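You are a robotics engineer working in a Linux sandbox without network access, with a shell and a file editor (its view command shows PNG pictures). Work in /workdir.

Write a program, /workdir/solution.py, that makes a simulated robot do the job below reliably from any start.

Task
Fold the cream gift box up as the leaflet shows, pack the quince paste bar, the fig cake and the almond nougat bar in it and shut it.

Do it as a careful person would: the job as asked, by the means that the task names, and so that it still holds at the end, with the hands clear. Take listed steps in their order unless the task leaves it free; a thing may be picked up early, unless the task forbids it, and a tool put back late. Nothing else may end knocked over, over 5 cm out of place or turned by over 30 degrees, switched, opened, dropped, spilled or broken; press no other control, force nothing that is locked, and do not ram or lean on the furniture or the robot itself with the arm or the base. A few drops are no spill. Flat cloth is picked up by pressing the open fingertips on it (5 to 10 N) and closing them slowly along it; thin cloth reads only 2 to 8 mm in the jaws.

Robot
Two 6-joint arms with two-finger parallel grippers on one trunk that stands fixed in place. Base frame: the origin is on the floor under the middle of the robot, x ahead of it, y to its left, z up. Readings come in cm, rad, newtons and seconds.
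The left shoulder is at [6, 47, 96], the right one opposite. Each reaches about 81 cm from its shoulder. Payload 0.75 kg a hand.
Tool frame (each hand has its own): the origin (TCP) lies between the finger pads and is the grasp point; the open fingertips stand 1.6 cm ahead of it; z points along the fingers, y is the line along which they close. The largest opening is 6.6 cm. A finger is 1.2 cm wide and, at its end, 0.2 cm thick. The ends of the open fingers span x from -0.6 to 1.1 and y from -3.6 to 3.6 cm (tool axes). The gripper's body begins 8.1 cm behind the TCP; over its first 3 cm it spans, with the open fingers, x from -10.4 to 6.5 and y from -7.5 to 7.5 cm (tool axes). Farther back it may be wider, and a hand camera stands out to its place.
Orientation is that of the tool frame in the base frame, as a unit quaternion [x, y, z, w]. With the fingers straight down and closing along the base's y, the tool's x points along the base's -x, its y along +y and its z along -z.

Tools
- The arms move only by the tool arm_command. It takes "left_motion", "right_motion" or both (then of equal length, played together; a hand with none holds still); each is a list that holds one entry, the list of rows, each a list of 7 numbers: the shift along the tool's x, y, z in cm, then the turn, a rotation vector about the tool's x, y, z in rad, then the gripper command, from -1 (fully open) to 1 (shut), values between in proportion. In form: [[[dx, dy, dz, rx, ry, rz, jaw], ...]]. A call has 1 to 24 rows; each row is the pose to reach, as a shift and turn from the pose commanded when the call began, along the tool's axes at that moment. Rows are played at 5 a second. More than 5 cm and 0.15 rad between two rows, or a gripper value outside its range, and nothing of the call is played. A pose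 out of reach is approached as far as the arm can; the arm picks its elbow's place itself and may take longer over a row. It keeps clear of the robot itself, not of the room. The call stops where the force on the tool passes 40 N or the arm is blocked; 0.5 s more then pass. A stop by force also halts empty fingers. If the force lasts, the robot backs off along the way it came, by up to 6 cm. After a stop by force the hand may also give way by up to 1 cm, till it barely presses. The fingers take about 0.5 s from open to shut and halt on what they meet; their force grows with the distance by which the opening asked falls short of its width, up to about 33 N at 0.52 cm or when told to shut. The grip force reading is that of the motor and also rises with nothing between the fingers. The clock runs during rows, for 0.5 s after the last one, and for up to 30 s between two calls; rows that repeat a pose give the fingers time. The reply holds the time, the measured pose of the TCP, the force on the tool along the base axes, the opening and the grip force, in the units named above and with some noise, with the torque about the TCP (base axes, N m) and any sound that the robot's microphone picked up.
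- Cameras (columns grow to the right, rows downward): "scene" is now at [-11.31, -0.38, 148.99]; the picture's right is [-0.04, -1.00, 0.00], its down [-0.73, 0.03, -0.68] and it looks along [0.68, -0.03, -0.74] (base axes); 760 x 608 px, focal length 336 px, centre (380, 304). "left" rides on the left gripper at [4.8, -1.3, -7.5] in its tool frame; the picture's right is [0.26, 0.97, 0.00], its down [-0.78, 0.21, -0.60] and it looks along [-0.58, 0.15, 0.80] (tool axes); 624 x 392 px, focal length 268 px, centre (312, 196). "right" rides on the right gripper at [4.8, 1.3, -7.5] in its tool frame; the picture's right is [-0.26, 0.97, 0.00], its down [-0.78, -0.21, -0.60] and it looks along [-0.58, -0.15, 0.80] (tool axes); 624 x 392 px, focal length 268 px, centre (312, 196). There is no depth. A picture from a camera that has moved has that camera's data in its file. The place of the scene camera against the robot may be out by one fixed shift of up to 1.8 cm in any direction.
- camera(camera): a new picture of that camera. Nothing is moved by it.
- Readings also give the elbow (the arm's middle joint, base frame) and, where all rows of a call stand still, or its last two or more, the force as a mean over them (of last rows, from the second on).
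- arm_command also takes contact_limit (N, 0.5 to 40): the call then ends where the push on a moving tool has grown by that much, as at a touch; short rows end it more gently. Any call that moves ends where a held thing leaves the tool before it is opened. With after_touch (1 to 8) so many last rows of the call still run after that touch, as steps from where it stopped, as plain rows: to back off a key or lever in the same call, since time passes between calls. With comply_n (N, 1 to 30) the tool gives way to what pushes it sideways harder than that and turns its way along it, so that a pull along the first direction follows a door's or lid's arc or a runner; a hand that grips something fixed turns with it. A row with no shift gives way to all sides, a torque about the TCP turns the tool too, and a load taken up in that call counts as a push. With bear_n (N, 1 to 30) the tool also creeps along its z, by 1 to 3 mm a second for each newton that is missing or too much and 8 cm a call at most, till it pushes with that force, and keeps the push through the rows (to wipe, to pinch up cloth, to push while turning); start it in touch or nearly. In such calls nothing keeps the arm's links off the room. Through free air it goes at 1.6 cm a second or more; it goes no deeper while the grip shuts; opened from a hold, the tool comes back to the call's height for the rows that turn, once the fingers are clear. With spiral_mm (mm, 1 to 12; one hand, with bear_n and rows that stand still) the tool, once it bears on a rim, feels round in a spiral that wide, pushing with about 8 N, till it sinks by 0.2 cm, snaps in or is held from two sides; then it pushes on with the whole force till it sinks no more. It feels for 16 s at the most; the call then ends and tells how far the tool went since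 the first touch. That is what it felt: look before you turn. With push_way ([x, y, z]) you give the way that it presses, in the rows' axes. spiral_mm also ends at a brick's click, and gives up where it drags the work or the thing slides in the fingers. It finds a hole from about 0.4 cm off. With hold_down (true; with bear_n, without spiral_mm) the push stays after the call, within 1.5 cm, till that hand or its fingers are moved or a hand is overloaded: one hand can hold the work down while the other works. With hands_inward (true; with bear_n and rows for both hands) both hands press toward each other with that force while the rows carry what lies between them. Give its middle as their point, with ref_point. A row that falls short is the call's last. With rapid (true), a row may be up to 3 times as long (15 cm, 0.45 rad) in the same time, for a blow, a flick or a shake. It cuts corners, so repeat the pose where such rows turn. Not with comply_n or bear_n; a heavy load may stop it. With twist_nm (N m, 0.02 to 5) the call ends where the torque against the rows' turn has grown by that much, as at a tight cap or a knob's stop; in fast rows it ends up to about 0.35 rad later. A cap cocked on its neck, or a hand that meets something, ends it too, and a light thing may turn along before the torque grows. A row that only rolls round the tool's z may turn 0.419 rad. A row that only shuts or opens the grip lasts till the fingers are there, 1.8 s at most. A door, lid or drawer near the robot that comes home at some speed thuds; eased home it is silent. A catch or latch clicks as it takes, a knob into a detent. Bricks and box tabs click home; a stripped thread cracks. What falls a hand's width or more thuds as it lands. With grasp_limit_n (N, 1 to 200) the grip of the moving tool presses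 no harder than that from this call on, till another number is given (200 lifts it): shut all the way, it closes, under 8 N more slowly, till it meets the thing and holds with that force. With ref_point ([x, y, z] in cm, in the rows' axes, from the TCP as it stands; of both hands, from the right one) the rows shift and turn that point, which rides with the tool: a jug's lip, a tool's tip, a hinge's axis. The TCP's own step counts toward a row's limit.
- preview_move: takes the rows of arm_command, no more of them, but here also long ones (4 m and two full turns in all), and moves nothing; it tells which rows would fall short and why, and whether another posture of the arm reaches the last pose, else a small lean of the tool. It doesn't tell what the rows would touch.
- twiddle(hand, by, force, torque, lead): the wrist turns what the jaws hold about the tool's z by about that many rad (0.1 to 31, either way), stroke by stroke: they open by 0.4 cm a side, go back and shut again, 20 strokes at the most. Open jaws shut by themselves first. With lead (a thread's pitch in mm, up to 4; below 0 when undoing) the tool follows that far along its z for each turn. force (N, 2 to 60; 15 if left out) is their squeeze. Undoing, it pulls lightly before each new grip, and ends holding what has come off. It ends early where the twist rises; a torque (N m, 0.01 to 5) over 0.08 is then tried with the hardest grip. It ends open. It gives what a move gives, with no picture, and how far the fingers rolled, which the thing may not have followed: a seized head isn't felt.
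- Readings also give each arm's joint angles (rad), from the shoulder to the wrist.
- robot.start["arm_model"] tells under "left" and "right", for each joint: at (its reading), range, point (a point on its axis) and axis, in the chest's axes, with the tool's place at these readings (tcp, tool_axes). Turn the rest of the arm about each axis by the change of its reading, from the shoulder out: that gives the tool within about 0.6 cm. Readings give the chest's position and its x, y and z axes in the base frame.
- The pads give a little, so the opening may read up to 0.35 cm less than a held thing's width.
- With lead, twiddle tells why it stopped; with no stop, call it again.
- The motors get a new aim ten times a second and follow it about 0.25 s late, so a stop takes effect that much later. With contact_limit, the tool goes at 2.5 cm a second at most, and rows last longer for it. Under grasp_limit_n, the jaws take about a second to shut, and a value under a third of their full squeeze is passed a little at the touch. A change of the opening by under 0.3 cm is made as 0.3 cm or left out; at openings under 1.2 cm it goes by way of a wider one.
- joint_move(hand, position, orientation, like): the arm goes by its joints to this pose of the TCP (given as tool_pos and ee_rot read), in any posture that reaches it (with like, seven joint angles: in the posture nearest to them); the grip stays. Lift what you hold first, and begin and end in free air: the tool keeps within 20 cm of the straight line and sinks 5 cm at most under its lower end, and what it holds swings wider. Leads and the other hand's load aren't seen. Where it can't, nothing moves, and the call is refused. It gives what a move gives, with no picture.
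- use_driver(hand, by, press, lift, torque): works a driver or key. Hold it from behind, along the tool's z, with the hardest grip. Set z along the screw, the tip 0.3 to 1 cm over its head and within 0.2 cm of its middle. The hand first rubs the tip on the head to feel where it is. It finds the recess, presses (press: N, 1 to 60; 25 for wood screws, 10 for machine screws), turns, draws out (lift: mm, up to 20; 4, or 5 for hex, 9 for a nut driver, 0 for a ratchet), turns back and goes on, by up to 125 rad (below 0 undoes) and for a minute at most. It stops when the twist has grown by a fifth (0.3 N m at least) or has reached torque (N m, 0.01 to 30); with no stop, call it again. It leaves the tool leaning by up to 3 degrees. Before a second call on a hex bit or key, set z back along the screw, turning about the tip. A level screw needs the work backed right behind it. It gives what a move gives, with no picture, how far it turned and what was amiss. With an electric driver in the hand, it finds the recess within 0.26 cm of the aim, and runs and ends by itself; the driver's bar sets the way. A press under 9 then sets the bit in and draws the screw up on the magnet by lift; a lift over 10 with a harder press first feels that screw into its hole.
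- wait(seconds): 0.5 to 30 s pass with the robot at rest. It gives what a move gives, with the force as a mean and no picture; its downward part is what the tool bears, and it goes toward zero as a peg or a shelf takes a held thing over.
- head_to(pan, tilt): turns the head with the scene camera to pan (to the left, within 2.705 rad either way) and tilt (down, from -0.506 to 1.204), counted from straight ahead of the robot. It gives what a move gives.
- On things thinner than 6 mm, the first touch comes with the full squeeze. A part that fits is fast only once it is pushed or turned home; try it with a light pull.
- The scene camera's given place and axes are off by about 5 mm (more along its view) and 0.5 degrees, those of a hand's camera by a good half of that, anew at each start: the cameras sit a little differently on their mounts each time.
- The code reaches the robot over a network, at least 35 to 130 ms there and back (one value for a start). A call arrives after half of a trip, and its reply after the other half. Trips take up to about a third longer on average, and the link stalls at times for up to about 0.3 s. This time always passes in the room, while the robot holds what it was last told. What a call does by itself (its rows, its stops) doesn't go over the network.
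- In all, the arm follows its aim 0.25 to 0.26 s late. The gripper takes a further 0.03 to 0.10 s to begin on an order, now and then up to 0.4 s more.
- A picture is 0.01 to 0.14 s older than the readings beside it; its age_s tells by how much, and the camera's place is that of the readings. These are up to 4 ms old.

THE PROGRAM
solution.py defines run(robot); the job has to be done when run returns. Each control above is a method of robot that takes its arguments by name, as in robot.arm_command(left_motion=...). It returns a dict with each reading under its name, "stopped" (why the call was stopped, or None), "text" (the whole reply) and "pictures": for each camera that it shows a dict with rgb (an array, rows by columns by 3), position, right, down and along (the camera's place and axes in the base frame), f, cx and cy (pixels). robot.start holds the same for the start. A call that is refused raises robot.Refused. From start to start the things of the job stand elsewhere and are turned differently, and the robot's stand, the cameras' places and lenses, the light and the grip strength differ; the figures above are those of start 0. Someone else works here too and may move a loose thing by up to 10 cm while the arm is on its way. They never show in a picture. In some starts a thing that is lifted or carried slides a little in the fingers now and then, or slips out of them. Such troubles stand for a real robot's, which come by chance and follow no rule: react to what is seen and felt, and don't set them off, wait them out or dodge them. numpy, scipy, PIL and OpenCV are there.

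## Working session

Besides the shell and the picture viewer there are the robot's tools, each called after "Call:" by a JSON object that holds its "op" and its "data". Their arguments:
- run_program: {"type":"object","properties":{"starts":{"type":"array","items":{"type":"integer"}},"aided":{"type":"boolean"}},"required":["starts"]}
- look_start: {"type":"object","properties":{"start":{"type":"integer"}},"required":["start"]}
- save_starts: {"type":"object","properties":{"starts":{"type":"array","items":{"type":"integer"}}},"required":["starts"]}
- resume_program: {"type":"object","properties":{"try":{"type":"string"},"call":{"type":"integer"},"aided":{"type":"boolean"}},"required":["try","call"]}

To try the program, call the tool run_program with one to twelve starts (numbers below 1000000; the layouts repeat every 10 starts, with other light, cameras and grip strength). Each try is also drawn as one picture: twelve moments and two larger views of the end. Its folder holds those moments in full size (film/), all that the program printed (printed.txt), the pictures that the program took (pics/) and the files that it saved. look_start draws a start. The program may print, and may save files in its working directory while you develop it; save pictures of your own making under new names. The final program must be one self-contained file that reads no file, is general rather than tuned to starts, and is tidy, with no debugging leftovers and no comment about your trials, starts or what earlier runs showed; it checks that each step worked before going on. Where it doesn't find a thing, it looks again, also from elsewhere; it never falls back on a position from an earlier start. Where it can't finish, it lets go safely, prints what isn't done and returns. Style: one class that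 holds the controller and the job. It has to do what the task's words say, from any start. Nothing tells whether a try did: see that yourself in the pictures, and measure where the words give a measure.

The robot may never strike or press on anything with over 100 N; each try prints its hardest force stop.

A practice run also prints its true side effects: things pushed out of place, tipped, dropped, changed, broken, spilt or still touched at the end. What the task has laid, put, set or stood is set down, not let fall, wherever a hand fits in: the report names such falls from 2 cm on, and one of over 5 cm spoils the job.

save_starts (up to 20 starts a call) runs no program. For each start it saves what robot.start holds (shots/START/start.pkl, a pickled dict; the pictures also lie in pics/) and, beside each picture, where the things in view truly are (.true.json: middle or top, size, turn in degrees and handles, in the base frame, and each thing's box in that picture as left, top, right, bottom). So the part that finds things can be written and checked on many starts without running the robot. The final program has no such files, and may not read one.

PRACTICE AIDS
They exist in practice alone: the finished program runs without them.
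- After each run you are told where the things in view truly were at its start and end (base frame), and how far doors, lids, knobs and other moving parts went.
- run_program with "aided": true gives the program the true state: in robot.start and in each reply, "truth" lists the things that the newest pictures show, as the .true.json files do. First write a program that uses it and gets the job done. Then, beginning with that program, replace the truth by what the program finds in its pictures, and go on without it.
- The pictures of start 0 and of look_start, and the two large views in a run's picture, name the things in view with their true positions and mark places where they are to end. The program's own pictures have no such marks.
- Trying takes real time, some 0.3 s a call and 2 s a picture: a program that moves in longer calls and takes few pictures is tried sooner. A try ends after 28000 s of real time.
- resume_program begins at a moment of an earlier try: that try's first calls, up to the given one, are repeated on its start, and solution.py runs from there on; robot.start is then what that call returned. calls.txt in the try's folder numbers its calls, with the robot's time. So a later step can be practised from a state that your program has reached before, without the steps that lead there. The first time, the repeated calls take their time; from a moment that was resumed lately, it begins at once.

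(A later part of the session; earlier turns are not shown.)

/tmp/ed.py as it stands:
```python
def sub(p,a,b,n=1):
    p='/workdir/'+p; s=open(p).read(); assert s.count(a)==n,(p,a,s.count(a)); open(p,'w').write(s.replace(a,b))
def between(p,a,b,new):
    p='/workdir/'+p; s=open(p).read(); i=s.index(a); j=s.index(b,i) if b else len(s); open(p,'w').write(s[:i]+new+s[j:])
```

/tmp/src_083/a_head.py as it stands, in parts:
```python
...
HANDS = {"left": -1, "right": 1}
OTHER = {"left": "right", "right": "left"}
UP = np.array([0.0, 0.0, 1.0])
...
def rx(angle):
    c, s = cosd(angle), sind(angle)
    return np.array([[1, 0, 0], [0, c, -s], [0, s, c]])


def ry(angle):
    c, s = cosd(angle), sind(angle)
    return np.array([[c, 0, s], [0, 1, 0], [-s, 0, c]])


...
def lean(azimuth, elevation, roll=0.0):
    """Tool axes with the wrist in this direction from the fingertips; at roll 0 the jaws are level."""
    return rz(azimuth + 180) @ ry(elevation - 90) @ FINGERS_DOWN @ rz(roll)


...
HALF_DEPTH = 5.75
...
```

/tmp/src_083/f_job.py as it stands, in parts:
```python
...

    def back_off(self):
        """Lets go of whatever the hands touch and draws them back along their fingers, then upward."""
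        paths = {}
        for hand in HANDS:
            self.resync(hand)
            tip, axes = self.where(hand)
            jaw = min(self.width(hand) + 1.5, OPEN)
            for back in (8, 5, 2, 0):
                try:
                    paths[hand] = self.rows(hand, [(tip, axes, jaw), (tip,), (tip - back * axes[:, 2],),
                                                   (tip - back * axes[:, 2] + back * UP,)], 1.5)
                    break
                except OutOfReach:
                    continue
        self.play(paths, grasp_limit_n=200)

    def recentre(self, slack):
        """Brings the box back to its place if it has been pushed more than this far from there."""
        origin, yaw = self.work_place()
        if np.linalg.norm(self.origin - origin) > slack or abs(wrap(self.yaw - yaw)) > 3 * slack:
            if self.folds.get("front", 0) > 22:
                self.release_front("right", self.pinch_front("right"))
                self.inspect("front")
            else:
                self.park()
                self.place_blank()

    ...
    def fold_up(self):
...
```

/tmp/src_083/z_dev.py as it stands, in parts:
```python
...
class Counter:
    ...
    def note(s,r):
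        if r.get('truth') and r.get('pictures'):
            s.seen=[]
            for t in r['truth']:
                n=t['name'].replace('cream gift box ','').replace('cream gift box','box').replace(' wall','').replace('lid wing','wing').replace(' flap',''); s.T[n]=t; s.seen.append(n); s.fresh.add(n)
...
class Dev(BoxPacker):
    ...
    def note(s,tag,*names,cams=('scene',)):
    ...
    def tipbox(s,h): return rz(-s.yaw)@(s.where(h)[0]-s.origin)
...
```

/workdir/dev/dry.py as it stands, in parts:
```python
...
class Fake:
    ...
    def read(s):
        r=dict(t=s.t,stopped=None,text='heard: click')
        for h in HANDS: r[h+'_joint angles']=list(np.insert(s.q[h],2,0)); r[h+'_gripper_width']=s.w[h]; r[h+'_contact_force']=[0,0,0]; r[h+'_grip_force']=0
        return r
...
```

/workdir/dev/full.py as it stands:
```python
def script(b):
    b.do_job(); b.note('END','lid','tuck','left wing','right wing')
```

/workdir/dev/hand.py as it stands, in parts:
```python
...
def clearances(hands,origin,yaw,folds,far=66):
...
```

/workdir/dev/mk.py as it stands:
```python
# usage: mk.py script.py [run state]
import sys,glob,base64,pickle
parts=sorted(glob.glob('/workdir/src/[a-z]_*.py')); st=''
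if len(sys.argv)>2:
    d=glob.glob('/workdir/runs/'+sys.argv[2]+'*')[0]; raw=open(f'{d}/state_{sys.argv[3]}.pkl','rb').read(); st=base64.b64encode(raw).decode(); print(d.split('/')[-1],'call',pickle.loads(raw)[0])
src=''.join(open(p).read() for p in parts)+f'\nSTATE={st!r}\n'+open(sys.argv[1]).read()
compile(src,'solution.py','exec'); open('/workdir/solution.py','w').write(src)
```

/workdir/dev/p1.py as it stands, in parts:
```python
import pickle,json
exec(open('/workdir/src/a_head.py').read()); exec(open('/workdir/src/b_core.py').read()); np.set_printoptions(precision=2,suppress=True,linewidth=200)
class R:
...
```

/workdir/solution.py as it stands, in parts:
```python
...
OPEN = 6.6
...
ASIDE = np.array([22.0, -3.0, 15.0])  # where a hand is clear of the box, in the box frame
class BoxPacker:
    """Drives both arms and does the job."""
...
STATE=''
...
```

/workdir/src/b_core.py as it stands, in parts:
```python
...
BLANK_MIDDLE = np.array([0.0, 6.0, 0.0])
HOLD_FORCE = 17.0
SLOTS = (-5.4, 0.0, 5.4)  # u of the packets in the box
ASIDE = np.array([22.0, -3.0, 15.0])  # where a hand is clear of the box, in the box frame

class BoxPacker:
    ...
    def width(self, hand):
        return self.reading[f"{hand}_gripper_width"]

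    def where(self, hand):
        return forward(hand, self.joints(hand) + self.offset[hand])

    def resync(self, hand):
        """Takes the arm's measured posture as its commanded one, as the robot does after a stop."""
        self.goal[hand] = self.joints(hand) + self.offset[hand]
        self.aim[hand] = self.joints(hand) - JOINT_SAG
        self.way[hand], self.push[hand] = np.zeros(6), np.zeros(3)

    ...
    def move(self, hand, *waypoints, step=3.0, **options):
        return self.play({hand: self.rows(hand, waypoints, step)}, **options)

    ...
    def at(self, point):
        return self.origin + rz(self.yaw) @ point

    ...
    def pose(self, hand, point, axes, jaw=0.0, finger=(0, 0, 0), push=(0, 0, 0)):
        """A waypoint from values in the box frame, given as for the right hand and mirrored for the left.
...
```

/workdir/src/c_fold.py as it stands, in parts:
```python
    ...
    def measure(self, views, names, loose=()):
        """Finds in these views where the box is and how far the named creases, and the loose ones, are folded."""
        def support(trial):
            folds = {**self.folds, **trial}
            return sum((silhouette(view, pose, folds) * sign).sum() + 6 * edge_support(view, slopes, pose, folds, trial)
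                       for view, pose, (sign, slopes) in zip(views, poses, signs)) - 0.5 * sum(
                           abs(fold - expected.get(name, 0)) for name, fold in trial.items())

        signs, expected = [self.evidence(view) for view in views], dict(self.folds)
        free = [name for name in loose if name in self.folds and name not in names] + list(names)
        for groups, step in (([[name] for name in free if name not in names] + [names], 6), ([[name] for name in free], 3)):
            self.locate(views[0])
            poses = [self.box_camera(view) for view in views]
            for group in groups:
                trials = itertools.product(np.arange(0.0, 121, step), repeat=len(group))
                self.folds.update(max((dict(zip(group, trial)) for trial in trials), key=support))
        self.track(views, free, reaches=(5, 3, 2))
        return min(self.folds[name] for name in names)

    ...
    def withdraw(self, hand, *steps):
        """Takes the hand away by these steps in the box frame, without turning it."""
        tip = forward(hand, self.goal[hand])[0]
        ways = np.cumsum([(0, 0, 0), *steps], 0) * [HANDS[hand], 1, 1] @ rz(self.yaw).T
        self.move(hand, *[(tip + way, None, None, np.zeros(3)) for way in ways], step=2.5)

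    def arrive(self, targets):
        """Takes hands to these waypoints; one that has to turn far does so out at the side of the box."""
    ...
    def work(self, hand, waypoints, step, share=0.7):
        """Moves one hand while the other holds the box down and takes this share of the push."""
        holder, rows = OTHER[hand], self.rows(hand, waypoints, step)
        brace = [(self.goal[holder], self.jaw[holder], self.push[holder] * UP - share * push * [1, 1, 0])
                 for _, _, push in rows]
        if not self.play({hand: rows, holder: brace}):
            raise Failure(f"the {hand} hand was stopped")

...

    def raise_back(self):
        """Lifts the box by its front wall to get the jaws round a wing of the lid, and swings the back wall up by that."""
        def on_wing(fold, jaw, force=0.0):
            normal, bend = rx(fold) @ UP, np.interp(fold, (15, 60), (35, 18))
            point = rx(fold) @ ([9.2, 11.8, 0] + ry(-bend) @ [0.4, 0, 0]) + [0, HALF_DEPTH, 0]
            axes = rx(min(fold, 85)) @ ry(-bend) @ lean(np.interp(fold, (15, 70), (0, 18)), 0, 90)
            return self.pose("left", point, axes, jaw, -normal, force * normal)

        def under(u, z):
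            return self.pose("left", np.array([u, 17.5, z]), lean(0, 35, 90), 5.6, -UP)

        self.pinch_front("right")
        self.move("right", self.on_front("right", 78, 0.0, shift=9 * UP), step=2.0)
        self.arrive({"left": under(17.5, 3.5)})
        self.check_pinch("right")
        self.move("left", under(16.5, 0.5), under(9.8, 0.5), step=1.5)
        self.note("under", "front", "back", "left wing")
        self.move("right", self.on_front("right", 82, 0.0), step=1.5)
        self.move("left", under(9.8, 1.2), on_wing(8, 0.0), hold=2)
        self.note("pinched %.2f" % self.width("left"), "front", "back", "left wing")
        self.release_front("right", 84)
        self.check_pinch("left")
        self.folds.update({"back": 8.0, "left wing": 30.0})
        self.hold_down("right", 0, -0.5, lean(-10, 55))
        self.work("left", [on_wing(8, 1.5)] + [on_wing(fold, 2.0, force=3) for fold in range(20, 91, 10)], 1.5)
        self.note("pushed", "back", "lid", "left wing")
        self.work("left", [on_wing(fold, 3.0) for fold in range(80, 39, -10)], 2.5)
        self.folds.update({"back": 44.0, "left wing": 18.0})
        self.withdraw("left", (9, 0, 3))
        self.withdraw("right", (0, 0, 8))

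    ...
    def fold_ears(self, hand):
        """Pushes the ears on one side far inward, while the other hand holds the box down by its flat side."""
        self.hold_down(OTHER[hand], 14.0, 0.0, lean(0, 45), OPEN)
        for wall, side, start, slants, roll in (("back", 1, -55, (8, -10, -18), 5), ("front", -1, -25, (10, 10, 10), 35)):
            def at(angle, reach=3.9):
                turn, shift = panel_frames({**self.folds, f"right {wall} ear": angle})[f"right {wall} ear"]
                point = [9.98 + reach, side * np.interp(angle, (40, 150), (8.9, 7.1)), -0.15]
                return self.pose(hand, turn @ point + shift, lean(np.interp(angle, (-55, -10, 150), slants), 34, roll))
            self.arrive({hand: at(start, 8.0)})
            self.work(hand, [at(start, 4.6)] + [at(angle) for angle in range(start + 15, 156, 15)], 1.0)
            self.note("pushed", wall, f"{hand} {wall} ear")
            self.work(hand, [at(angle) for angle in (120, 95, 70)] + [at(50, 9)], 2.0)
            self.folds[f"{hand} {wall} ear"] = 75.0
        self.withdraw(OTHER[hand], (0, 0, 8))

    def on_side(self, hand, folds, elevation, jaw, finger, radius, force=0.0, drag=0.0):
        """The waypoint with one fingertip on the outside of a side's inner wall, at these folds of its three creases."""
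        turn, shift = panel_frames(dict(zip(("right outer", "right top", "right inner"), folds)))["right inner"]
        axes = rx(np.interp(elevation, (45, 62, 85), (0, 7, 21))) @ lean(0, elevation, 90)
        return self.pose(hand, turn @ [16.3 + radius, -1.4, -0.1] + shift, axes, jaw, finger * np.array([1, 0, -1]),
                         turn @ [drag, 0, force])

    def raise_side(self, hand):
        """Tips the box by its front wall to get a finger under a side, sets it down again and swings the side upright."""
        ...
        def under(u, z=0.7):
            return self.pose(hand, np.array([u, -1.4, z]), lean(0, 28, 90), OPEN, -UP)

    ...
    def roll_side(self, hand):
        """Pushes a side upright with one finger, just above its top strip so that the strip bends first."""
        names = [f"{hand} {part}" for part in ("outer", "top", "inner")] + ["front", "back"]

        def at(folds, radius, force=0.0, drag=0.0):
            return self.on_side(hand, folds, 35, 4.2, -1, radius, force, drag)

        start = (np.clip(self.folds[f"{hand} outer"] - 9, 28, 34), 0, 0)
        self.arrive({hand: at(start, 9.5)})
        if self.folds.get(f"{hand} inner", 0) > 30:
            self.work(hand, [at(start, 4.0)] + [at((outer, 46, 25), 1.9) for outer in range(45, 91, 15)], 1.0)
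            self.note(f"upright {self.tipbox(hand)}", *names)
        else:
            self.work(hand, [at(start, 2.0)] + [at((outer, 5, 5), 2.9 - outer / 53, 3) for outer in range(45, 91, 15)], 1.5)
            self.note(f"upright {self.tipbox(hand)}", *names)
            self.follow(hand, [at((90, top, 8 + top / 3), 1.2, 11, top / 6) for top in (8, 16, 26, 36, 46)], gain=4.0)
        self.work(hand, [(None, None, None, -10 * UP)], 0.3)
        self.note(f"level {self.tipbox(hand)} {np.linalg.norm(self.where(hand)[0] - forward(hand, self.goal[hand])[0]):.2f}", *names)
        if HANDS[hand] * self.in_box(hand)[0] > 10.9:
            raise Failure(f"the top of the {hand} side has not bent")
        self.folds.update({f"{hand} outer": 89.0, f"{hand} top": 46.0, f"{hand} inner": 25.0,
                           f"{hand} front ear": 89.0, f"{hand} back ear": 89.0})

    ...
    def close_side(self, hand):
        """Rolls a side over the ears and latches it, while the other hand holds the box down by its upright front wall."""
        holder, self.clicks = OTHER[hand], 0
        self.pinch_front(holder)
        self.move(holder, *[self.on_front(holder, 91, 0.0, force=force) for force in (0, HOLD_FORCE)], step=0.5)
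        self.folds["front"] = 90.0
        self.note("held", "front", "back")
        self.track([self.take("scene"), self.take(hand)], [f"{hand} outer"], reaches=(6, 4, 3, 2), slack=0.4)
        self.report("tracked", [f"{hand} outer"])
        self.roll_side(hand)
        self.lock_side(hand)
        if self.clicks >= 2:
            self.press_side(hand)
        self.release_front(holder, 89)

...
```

```bash
cd /workdir && cat > /tmp/e2.py <<'EOF'
exec(open('/tmp/ed.py').read())
f='src/c_fold.py'
between(f,'    def raise_back(self):','        def under(u, z):','''    def raise_back(self):
        """Lifts the box by its front wall to get the jaws round a wing of the lid, and swings the back wall up by that.

        The wing is bent straight again at the top, or the side wall would catch on it.
        """
        def on_wing(fold, jaw, force=0.0, back=0.0):
            normal, bend = rx(fold) @ UP, np.interp(fold, (15, 60), (35, 18)) - back
            point = rx(fold) @ ([9.2, 11.8, 0] + ry(-bend) @ [0.4, 0, 0]) + [0, HALF_DEPTH, 0]
            axes = rx(min(fold, 85)) @ ry(-bend) @ lean(np.interp(fold, (15, 70), (0, 18)), 0, 90)
            return self.pose("left", point, axes, jaw, -normal, force * normal)

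''')
between(f,'''        self.work("left", [on_wing(fold, 3.0) for fold in range(80, 39, -10)], 2.5)''','''        self.withdraw("left", (9, 0, 3))''','''        self.work("left", [on_wing(85, 0.0)] * 3 + [on_wing(85, 0.0, back=back) for back in (15, 30, 44, 44, 30, 15)], 1.5)
        self.note("straight", "back", "lid", "left wing")
        self.work("left", [on_wing(fold, 3.0, back=12) for fold in range(80, 39, -10)], 2.5)
        self.folds["back"] = 44.0
        self.note("rest", "back", "lid", "left wing")
''')
sub(f,'''        self.folds.update({"back": 8.0, "left wing": 30.0})\n''','''        self.folds["back"] = 8.0\n''')
# robust start of the roll
between(f,'''        def at(folds, radius, force=0.0, drag=0.0):
            return self.on_side(hand, folds, 35, 4.2, -1, radius, force, drag)''','''            self.note(f"upright {self.tipbox(hand)}", *names)
        else:''','''        def at(folds, radius, force=0.0, drag=0.0):
            return self.on_side(hand, folds, 35, np.interp(folds[0], (18, 32), (1.2, 4.2)), -1, radius, force, drag)

        self.arrive({hand: at((15, 0, 0), 9.5)})
        if self.folds.get(f"{hand} inner", 0) > 30:
            self.work(hand, [at((20, 0, 0), 4.0), at((32, 0, 0), 4.0)] + [at((outer, 46, 25), 1.9) for outer in range(45, 91, 15)], 1.0)
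''')
sub(f,'''[at(start, 2.0)] + [at((outer, 5, 5)''','''[at((19, 0, 0), 2.0), at((32, 0, 0), 2.0)] + [at((outer, 5, 5)''')
# ranges of the creases
sub(f,'''itertools.product(np.arange(0.0, 121, step), repeat=len(group))''','''itertools.product(*(np.arange(*FOLD_RANGES.get(name.split()[-1], (0.0, 103)), step) for name in group))''')
sub('src/b_core.py','HOLD_FORCE = 17.0\n','HOLD_FORCE = 17.0\nFOLD_RANGES = {"front": (0.0, 79), "back": (0.0, 91), "ear": (-36.0, 91)}  # where a crease may rest with the sides open\n')
EOF
python3 /tmp/e2.py; cat > dev/fold.py <<'EOF'
def script(b):
    b.fold_up()
EOF
ls runs/083_start23/ | grep state; python3 dev/mk.py dev/fold.py 083_start23 laying_out_work;  FAR=62.5 PARKED=2 ONLY='JOINT|d405|rail|cam|platform|body' sh dev/d.sh; cat dev/hand.py | head -30 | cut -c1-250
```

```text
state_cleared.pkl
state_folding_back_wall.pkl
state_folding_front_wall.pkl
state_folding_left_ears.pkl
state_folding_left_ears_failed.pkl
state_folding_right_ears.pkl
state_latching_left_side_failed+++.pkl
state_latching_left_side_failed++.pkl
state_latching_left_side_failed+.pkl
state_latching_left_side_failed.pkl
state_laying_out_work.pkl
state_raising_back_wall.pkl
state_raising_front_wall.pkl
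state_raising_left_side.pkl
state_raising_right_side.pkl
state_surveyed.pkl
083_start23 call 96
dry ok, calls 384 time 438
raise_front/prise L.d405|R.rail:1.6
raise_front R.cam|platform:-0.2
pinch_front/touch R.rail|platform:-0.1 JOINT|right:pitch0.26,tw0.05,roll0.51,sh0.48
fold_front/pinch_front R.rail|platform:0.7
fold_front R.rail|platform:0.0 JOINT|right:pitch0.24,tw0.78,roll1.11,sh0.93
fold_front/release_front R.rail|platform:0.4 JOINT|right:pitch0.26,tw0.18,roll0.36,sh0.45
raise_back/pinch_front R.rail|platform:0.7
recentre/pinch_front R.rail|platform:0.7
fold_ears L.d405|left wing:0.5 L.rail|left wing:0.6 R.rail|right front ear:0.6 R.d405|right wing:0.5 R.rail|right wing:0.6 R.cam|right front ear:0.6
raise_side JOINT|right:pitch0.25,tw0.27,roll0.85,sh0.48 JOINT|left:pitch0.25,tw0.27,roll0.85,sh0.48
close_side/lock_side L.rail|R.d405:1.3 R.d405|tuck:0.7 L.d405|R.rail:1.3 R.d405|lid:0.7 R.d405|right wing:0.7
# shape of a hand in its tool frame (convex parts), clearances and drawings; needs a_head names in globals
import numpy as np, itertools, functools
from scipy.spatial import ConvexHull
def boxpts(x,y,z): return np.array(list(itertools.product(x,y,z)),float)
@functools.lru_cache(None)
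def parts(jaw,side=1):
    out={}
    for s in (-1,1):
        out['f%s'%('+' if s>0 else '-')]=np.concatenate([boxpts((-0.16,0.88),(s*jaw/2,s*(jaw/2+0.2)),(1.6,)),boxpts((-2.0,2.3),(s*jaw/2,s*(jaw/2+2.2)),(-4.6,)),boxpts((-1.8,2.0),(s*jaw/2,s*(jaw/2+2.8)),(-8.1,))])
    out['rail']=boxpts((-2.8,2.5),(-7.5,7.5),(-8.1,-10.5))
    out['cam']=np.concatenate([boxpts((4.0,6.5),(side*0.2,side*2.4),(-7.2,-9)),boxpts((2,),(0,side*1.5),(-9,-10.5))])
    out['d405']=np.concatenate([boxpts((-10.4,-6),(-2.3,2.3),(-9.5,-14)),boxpts((-2.5,),(-2,2),(-9.5,-12))])
    out['body']=boxpts((-2.8,2.5),(-3.5,3.5),(-10.5,-22))
    res={}
    for n,P in out.items():
        H=ConvexHull(P); E=set()
        for s in H.simplices: E|={tuple(sorted(p)) for p in itertools.combinations(s,2)}
        S=np.concatenate([np.linspace(P[a],P[b],max(2,int(np.linalg.norm(P[a]-P[b])/0.8))) for a,b in E])
        res[n]=(P,np.unique(H.equations.round(6),axis=0),S)
    return res
def panel_grid(outline):
    lo,hi=outline.min(0),outline.max(0); g=np.array([(u,v,0.15) for u in np.arange(lo[0],hi[0],0.5) for v in np.arange(lo[1],hi[1],0.5)])
    c=np.float32(outline[:,:2]); g=g[[cv2.pointPolygonTest(c,(float(p[0]),float(p[1])),False)>0 for p in g]]
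    return np.concatenate([g.reshape(-1,3),outline]+[np.linspace(a,b,int(np.linalg.norm(a-b)/0.3)+2) for a,b in zip(outline,np.roll(outline,1,0))])
GRID={n:panel_grid(p[3]) for n,p in PANELS.items()}
def sdist(eq,pts): return (pts@eq[:,:3].T+eq[:,3]).max(1).min()
def clearances(hands,origin,yaw,folds,far=66):
    out={}; fr=panel_frames(folds); W={n:origin+(g@fr[n][0].T+fr[n][1])@rz(yaw).T for n,g in GRID.items()}
    world={}
    for h,(tip,R,jaw) in hands.items():
```

```bash
cd /workdir && cat > /tmp/c1.py <<'EOF'
import sys,os
os.chdir('/tmp/dry'); exec(open('/workdir/solution.py').read()); exec(open('/workdir/dev/hand.py').read())
n,st=pickle.loads(base64.b64decode(STATE)); b=BoxPacker.__new__(BoxPacker); b.__dict__.update(st); b.origin=np.array([37.5,0,74.]); b.yaw=-90
folds={'front':80,'back':80,'right outer':42,'left outer':42,'right front ear':75,'left front ear':75,'right back ear':80,'left back ear':80}
def on_front(hand,fold,jaw,radius,slant,u=5.8):
    point=np.array([u,-HALF_DEPTH,0.15])+rx(-fold)@[0,-radius,0]
    return b.pose(hand,point,rx(90-fold)@ry(slant)@lean(-90,90,-90),jaw)
for slant,u in ((20,5.8),(15,5.8),(15,6.8),(10,6.8),(10,7.5)):
  for fold,jaw,r in ((78,5.6,2.0),(91,0,2.9)):
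    c=clearances({'right':on_front('right',fold,jaw,r,slant,u)[:3],'left':b.pose('left',ASIDE,lean(0,85),OPEN)[:3]},b.origin,b.yaw,folds,66)
    print(slant,u,fold,r,{f'{a}|{k}':round(v,1) for (a,k),v in c.items() if a[0]=='R' and v<2.5 and a[2]!='f'})
  w={}
  for args in ((66,28,31,4.2,1.0),(85,35,88,4.5,1.3),(98,53,97,4.2,4.1),(64,116,97,1.45,4.1),(70,110,92,1.0,3.0)):
    p=b.on_side('left',(90,args[0],args[1]),args[2],args[3],-1,args[4])
    c=clearances({'right':on_front('right',91,0,2.9,slant,u)[:3],'left':p[:3]},b.origin,b.yaw,folds,66)
    for (a,k),v in c.items():
        if k[:2] in('L.','R.') and v<3: w[a+'|'+k]=min(round(v,1),w.get(a+'|'+k,9))
  print('   hands',w)
EOF
python3 /tmp/c1.py; sed -n 30,50p dev/hand.py | cut -c1-220
```

```text
20 5.8 78 2.0 {'R.rail|platform': np.float64(2.3), 'R.cam|right inner': np.float64(2.3)}
20 5.8 91 2.9 {}
   hands {'L.rail|R.d405': np.float64(2.3), 'L.body|R.d405': np.float64(2.9)}
15 5.8 78 2.0 {'R.rail|platform': np.float64(2.3)}
15 5.8 91 2.9 {}
   hands {'L.rail|R.d405': np.float64(1.5), 'L.body|R.d405': np.float64(2.1)}
15 6.8 78 2.0 {'R.rail|platform': np.float64(2.3)}
15 6.8 91 2.9 {}
   hands {'L.rail|R.d405': np.float64(1.7), 'L.body|R.d405': np.float64(2.9)}
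10 6.8 78 2.0 {'R.rail|platform': np.float64(2.2)}
10 6.8 91 2.9 {}
   hands {'L.rail|R.d405': np.float64(0.9), 'L.body|R.d405': np.float64(2.2)}
10 7.5 78 2.0 {'R.rail|platform': np.float64(2.2)}
10 7.5 91 2.9 {}
   hands {'L.rail|R.d405': np.float64(1.1), 'L.body|R.d405': np.float64(2.8)}
    for h,(tip,R,jaw) in hands.items():
        ps=parts(round(float(jaw),1),HANDS[h]); loc={n:(w-tip)@R+TIP for n,w in W.items()}
        for n,(P,eq,S) in ps.items():
            S=tip+(S-TIP)@R.T; world[h,n]=S; k=h[0].upper()+'.'+n
            out[k,'table']=S[:,2].min()-origin[2]
            out[k,'platform']=np.maximum(S[:,0]-19.5,S[:,2]-83).min(); out[k,'leaflet']=(far+0.25*(S[:,2]-origin[2])-S[:,0]).min()
            for m,l in loc.items(): out[k,m]=sdist(eq,l)-0.15
    if len(hands)==2:
        for a,b_ in (('left','right'),('right','left')):
            tip,R,jaw=hands[a]
            for n,(P,eq,S) in parts(round(float(jaw),1),HANDS[a]).items():
                for m in parts(6.6):
                    key=('L.'+n,'R.'+m) if a=='left' else ('L.'+m,'R.'+n)
                    out[key]=min(out.get(key,99),sdist(eq,(world[b_,m]-tip)@R+TIP))
    return out
def tight(c,limit=0.8): return {k:round(float(v),1) for k,v in sorted(c.items(),key=lambda x:x[1]) if v<(limit if k[1][:2]!='R.' else limit+1)}
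def draw(hands,origin,yaw,folds,label='',S=7):
    ims=[]; fr=panel_frames(folds)
    for ax,c in (((0,1),(0,4)),((0,2),(0,15)),((1,2),(2,15))):
        im=np.full((40*S,56*S if ax[0]==0 else 44*S,3),255,np.uint8); px=lambda P:np.int32(np.c_[(P[:,ax[0]]-c[0])*S+im.shape[1]/2,-(P[:,ax[1]]-c[1])*S+im.shape[0]/2])
        for n,p in PANELS.items(): cv2.polylines(im,[px(p[3]@fr[n][0].T+fr[n][1])],True,(0,140,0),1,cv2.LINE_AA)
```

```bash
cd /workdir && cat dev/z.py | cut -c1-200; ls runs/083_start23/pics | sed -n 1,400p | tr '\n' ' ' | cut -c1-1500; sed -n '/MARK raising_left_side/,/MARK raising_right_side/p' runs/083_start23/calls.txt; sed -n 315,342p runs/083_start23/calls.txt | cut -c1-150
```

```text
# zoom of pictures by call number: z.py run call... 
import sys,cv2,glob,numpy as np
d=glob.glob('/workdir/runs/'+sys.argv[1]+'*')[0]; ims=[]
calls=[int(l.split()[0]) for l in open(d+'/calls.txt') if l.split()[-1:]==['camera']]
pics=sorted([f for f in glob.glob(d+'/pics/*.png') if not f.split('/')[-1].startswith('000')],key=lambda f:int(f.split('/')[-1].split('_')[0]))
calls=calls[len(calls)-len(pics):]
for n in sys.argv[2:]:
    k=int(np.argmin([abs(c-int(n)) for c in calls])); f=pics[k]; im=cv2.imread(f)
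    im=cv2.resize(im[175:345,245:515],(540,340),interpolation=cv2.INTER_CUBIC) if 'scene' in f else cv2.resize(im,(540,340),interpolation=cv2.INTER_AREA)
    cv2.putText(im,f'#{calls[k]} '+f.split('/')[-1],(3,14),0,0.5,(0,0,255)); ims.append(im)
while len(ims)%3 and len(ims)>3: ims.append(ims[0]*0)
cv2.imwrite('/workdir/v/b.png',np.vstack([np.hstack(ims[i:i+3]) for i in range(0,len(ims),3)]))
000_left.json 000_left.png 000_right.json 000_right.png 000_scene.json 000_scene.png 003_scene.json 003_scene.png 005_left.json 005_left.png 006_right.json 006_right.png 009_left.json 009_left.png 010_right.json 010_right.png 012_left.json 012_left.png 013_right.json 013_right.png 016_scene.json 016_scene.png 017_scene.json 017_scene.png 018_scene.json 018_scene.png 023_left.json 023_left.png 034_scene.json 034_scene.png 036_scene.json 036_scene.png 040_left.json 040_left.png 052_scene.json 052_scene.png 054_scene.json 054_scene.png 064_right.json 064_right.png 075_scene.json 075_scene.png 077_scene.json 077_scene.png 078_scene.json 078_scene.png 088_scene.json 088_scene.png 097_scene.json 097_scene.png 098_scene.json 098_scene.png 100_left.json 100_left.png 101_right.json 101_right.png 103_left.json 103_left.png 104_right.json 104_right.png 107_left.json 107_left.png 108_right.json 108_right.png 110_left.json 110_left.png 111_right.json 111_right.png 114_scene.json 114_scene.png 119_scene.json 119_scene.png 123_right.json 123_right.png 129_right.json 129_right.png 137_right.json 137_right.png 140_right.json 140_right.png 142_right.json 142_right.png 150_scene.json 150_scene.png 151_left.json 151_left.png 152_right.json 152_right.png 154_scene.json 154_scene.png 157_scene.json 157_scene.png 160_scene.json 160_scene.png 164_scene.json 164_scene.png 166_scene.json 166_scene.png 167_left.json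 167_left.png 168_right.json 168_right.png 170_scene.json 170_scene.png 173_scene.json 1
315 533.4 s arm_command
316 533.6 s camera
317 535.4 s arm_command
318 536.8 s arm_command
319 537.0 s camera
320 537.8 s arm_command
321 538.9 s arm_command
322 539.7 s arm_command
323 544.0 s arm_command
324 545.5 s arm_command
325 547.7 s arm_command
326 547.9 s camera
327 550.0 s arm_command
328 550.1 s camera
329 554.2 s arm_command
330 554.5 s camera
331 556.8 s arm_command
332 558.2 s arm_command
333 560.5 s arm_command
334 562.0 s arm_command
335 562.8 s arm_command
336 567.1 s arm_command
337 569.1 s arm_command
338 569.3 s camera
339 569.5 s camera
340 569.6 s camera
341 573.5 s arm_command
342 573.7 s camera
```

```bash
cd /workdir && python3 dev/z.py 083_start23 312 319 326 328 330 338
```

```text
(no output)
```

View /workdir/v/b.png

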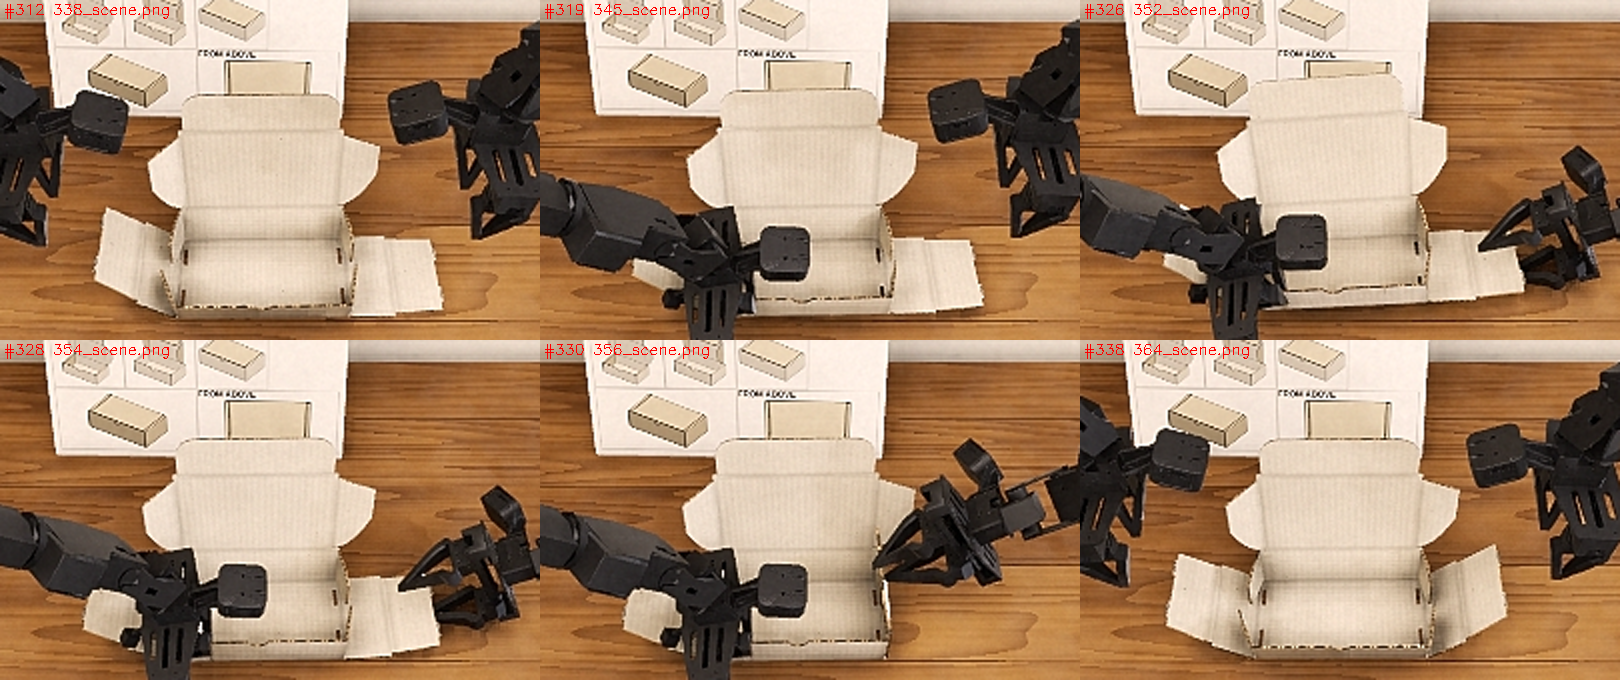

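```bash
cd /workdir && grep -h "pushed front" runs/083_*/log.txt | grep -E "fe:" | grep -v prised | grep -E "[LR]fe:1[0-9][0-9]" | sed 's/box.*F/F/' | tr '\n' ';' | cut -c1-1800; python3 dev/z.py 083_start28 227 252; cp v/b.png /tmp/a.png; python3 dev/z.py 083_start25 255 280; python3 -c "
import cv2,numpy as np
cv2.imwrite('/workdir/v/b.png',np.vstack([cv2.imread('/tmp/a.png'),cv2.imread('/workdir/v/b.png')]))"
```

```text
#290 482s    pushed front:54 Lfe:107 F [-2  7  0] [ 2  0 20];#315 527s    pushed front:57 Lfe:151 F [-3 -2  4] [ 4 -3 21];#340 572s    pushed front:66 Rfe:155 F [ 0  0 21] [ 2 -2  4];#262 457s    pushed front:68 Lfe:152 F [0 1 3] [ 2 -3 23];#287 505s    pushed front:67 Rfe:156 F [-2 -2 22] [0 0 3];#238 401s    pushed front:67 Lfe:157 F [0 2 3] [ 2 -1 20];#263 449s    pushed front:66 Rfe:156 F [ 0  0 20] [0 1 2];#255 430s    pushed front:68 Lfe:132 F [-6  2 10] [ 4 -4 23];#280 477s    pushed front:67 Rfe:155 F [ 2  2 15] [1 2 2];#261 445s    pushed front:67 Lfe:153 F [1 2 2] [ 3 -2 23];#286 490s    pushed front:67 Rfe:152 F [-5 -5 24] [0 1 1];#255 473s    pushed front:64 Lfe:152 F [-3 -1  4] [ 3 -3 22];#280 520s    pushed front:67 Rfe:132 F [-5 -4 23] [4 2 7];#259 422s    pushed front:54 Lfe:107 F [-1  7  0] [ 4 -2 23];#284 469s    pushed front:57 Lfe:158 F [-3 -1  4] [ 4 -6 25];#309 515s    pushed front:66 Rfe:155 F [-4 -4 23] [ 5 -2  4];#218 360s    pushed front:68 Lfe:151 F [0 2 1] [ 3 -5 24];#243 407s    pushed front:66 Rfe:153 F [ 0  0 18] [0 2 3];#227 365s    pushed front:68 Lfe:126 F [-7  2  9] [ 3 -5 23];#252 410s    pushed front:66 Rfe:150 F [-3 -4 24] [1 0 3];#233 379s    pushed front:68 Lfe:150 F [0 2 2] [ 2 -5 20];#258 425s    pushed front:66 Rfe:154 F [-3 -4 22] [0 1 3];
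```

View /workdir/v/b.png

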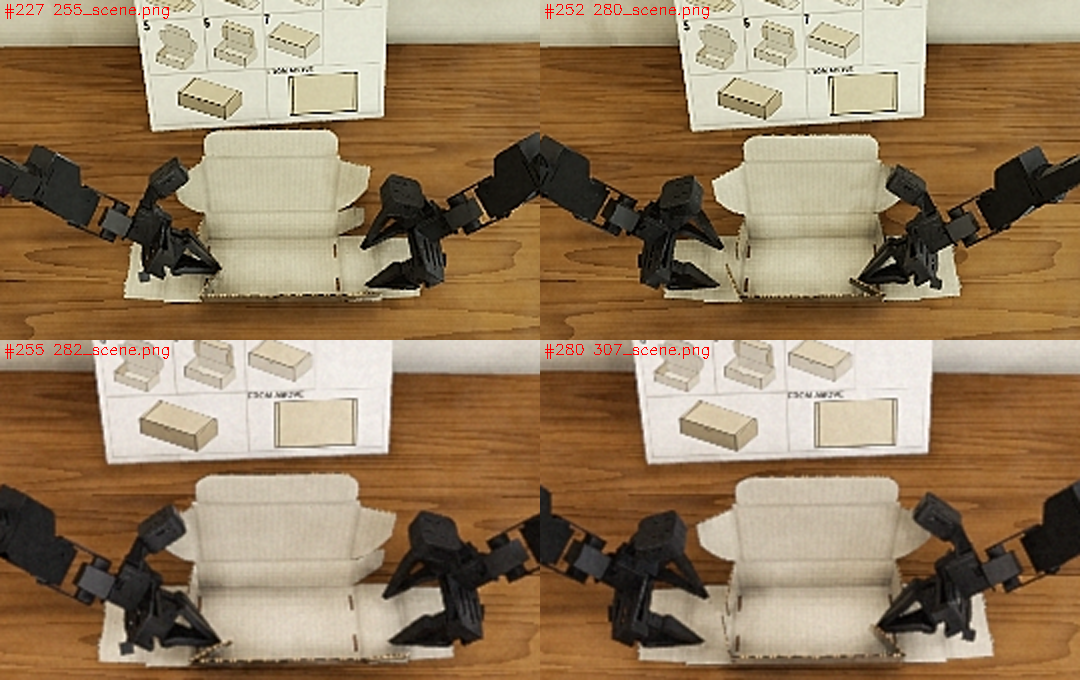

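```bash
cd /workdir && cat > /tmp/e3.py <<'EOF'
exec(open('/tmp/ed.py').read())
f='src/c_fold.py'
sub(f,'np.interp(folds[0], (18, 32), (1.2, 4.2))','np.interp(folds[0], (17, 32), (1.0, 4.2))')
sub(f,'at((15, 0, 0), 9.5)','at((9.5, 0, 0), 8.0)')
sub(f,'[at((20, 0, 0), 4.0), at((32, 0, 0), 4.0)]','[at((14, 0, 0), 4.0), at((32, 0, 0), 4.0)]')
sub(f,'at((19, 0, 0), 2.0)','at((17, 0, 0), 2.0)')
sub(f,'''        holder, self.clicks = OTHER[hand], 0
''','''        holder, self.clicks = OTHER[hand], 0
        if self.folds[f"{hand} outer"] < 20:
            self.raise_side(hand)
''')
sub(f,'''            def at(angle, reach=3.9):
''','''            def at(angle, out=0.0):
                reach = np.interp(angle, (30, 90), (3.9, 3.6 + 0.3 * side)) + out
''')
sub(f,'at(start, 8.0)','at(start, 4.1)')
sub(f,'[at(start, 4.6)]','[at(start, 0.7)]')
sub(f,'[at(50, 9)]','[at(50, 5.2)]')
between('src/f_job.py','    def back_off(self):','    def recentre(','''    def back_off(self):
        """Lets go and draws the hands back along their fingers, then upward; one that holds the box down goes last."""
        for hand in sorted(HANDS, key=lambda hand: -self.push[hand][2]):
            self.resync(hand)
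            tip, axes = self.where(hand)
            jaw = min(self.width(hand) + 2.5, OPEN)
            for back in (8, 5, 2, 0):
                try:
                    self.move(hand, (tip, axes, jaw), (tip,), (tip - back * axes[:, 2],), (tip - back * axes[:, 2] + back * UP,),
                              step=1.5, grasp_limit_n=200)
                    break
                except OutOfReach:
                    continue

''')
EOF
python3 /tmp/e3.py; python3 dev/mk.py dev/fold.py 083_start23 laying_out_work;  FAR=62.5 PARKED=2 ONLY='JOINT|d405|rail|cam|platform|body' sh dev/d.sh
```

```text
083_start23 call 96
dry ok, calls 382 time 434
raise_front/prise L.d405|R.rail:1.6
raise_front R.cam|platform:-0.2
pinch_front/touch R.rail|platform:-0.1 JOINT|right:pitch0.26,tw0.05,roll0.51,sh0.48
fold_front/pinch_front R.rail|platform:0.7
fold_front R.rail|platform:0.0 JOINT|right:pitch0.24,tw0.78,roll1.11,sh0.93
fold_front/release_front R.rail|platform:0.4 JOINT|right:pitch0.26,tw0.18,roll0.36,sh0.45
raise_back/pinch_front R.rail|platform:0.7
recentre/pinch_front R.rail|platform:0.7
fold_ears L.d405|left wing:0.5 L.rail|left wing:0.6 R.rail|right front ear:0.6 R.d405|right wing:0.5 R.rail|right wing:0.6
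raise_side JOINT|right:pitch0.25,tw0.27,roll0.85,sh0.48 JOINT|left:pitch0.25,tw0.27,roll0.85,sh0.48
close_side/lock_side L.rail|R.d405:1.3 R.d405|tuck:0.7 L.d405|R.rail:1.3 R.d405|lid:0.7 R.d405|right wing:0.7
```

```bash
cd /workdir && python3 dev/mk.py dev/full.py; cp -r src /tmp/src_084
```

```text
(no output)
```

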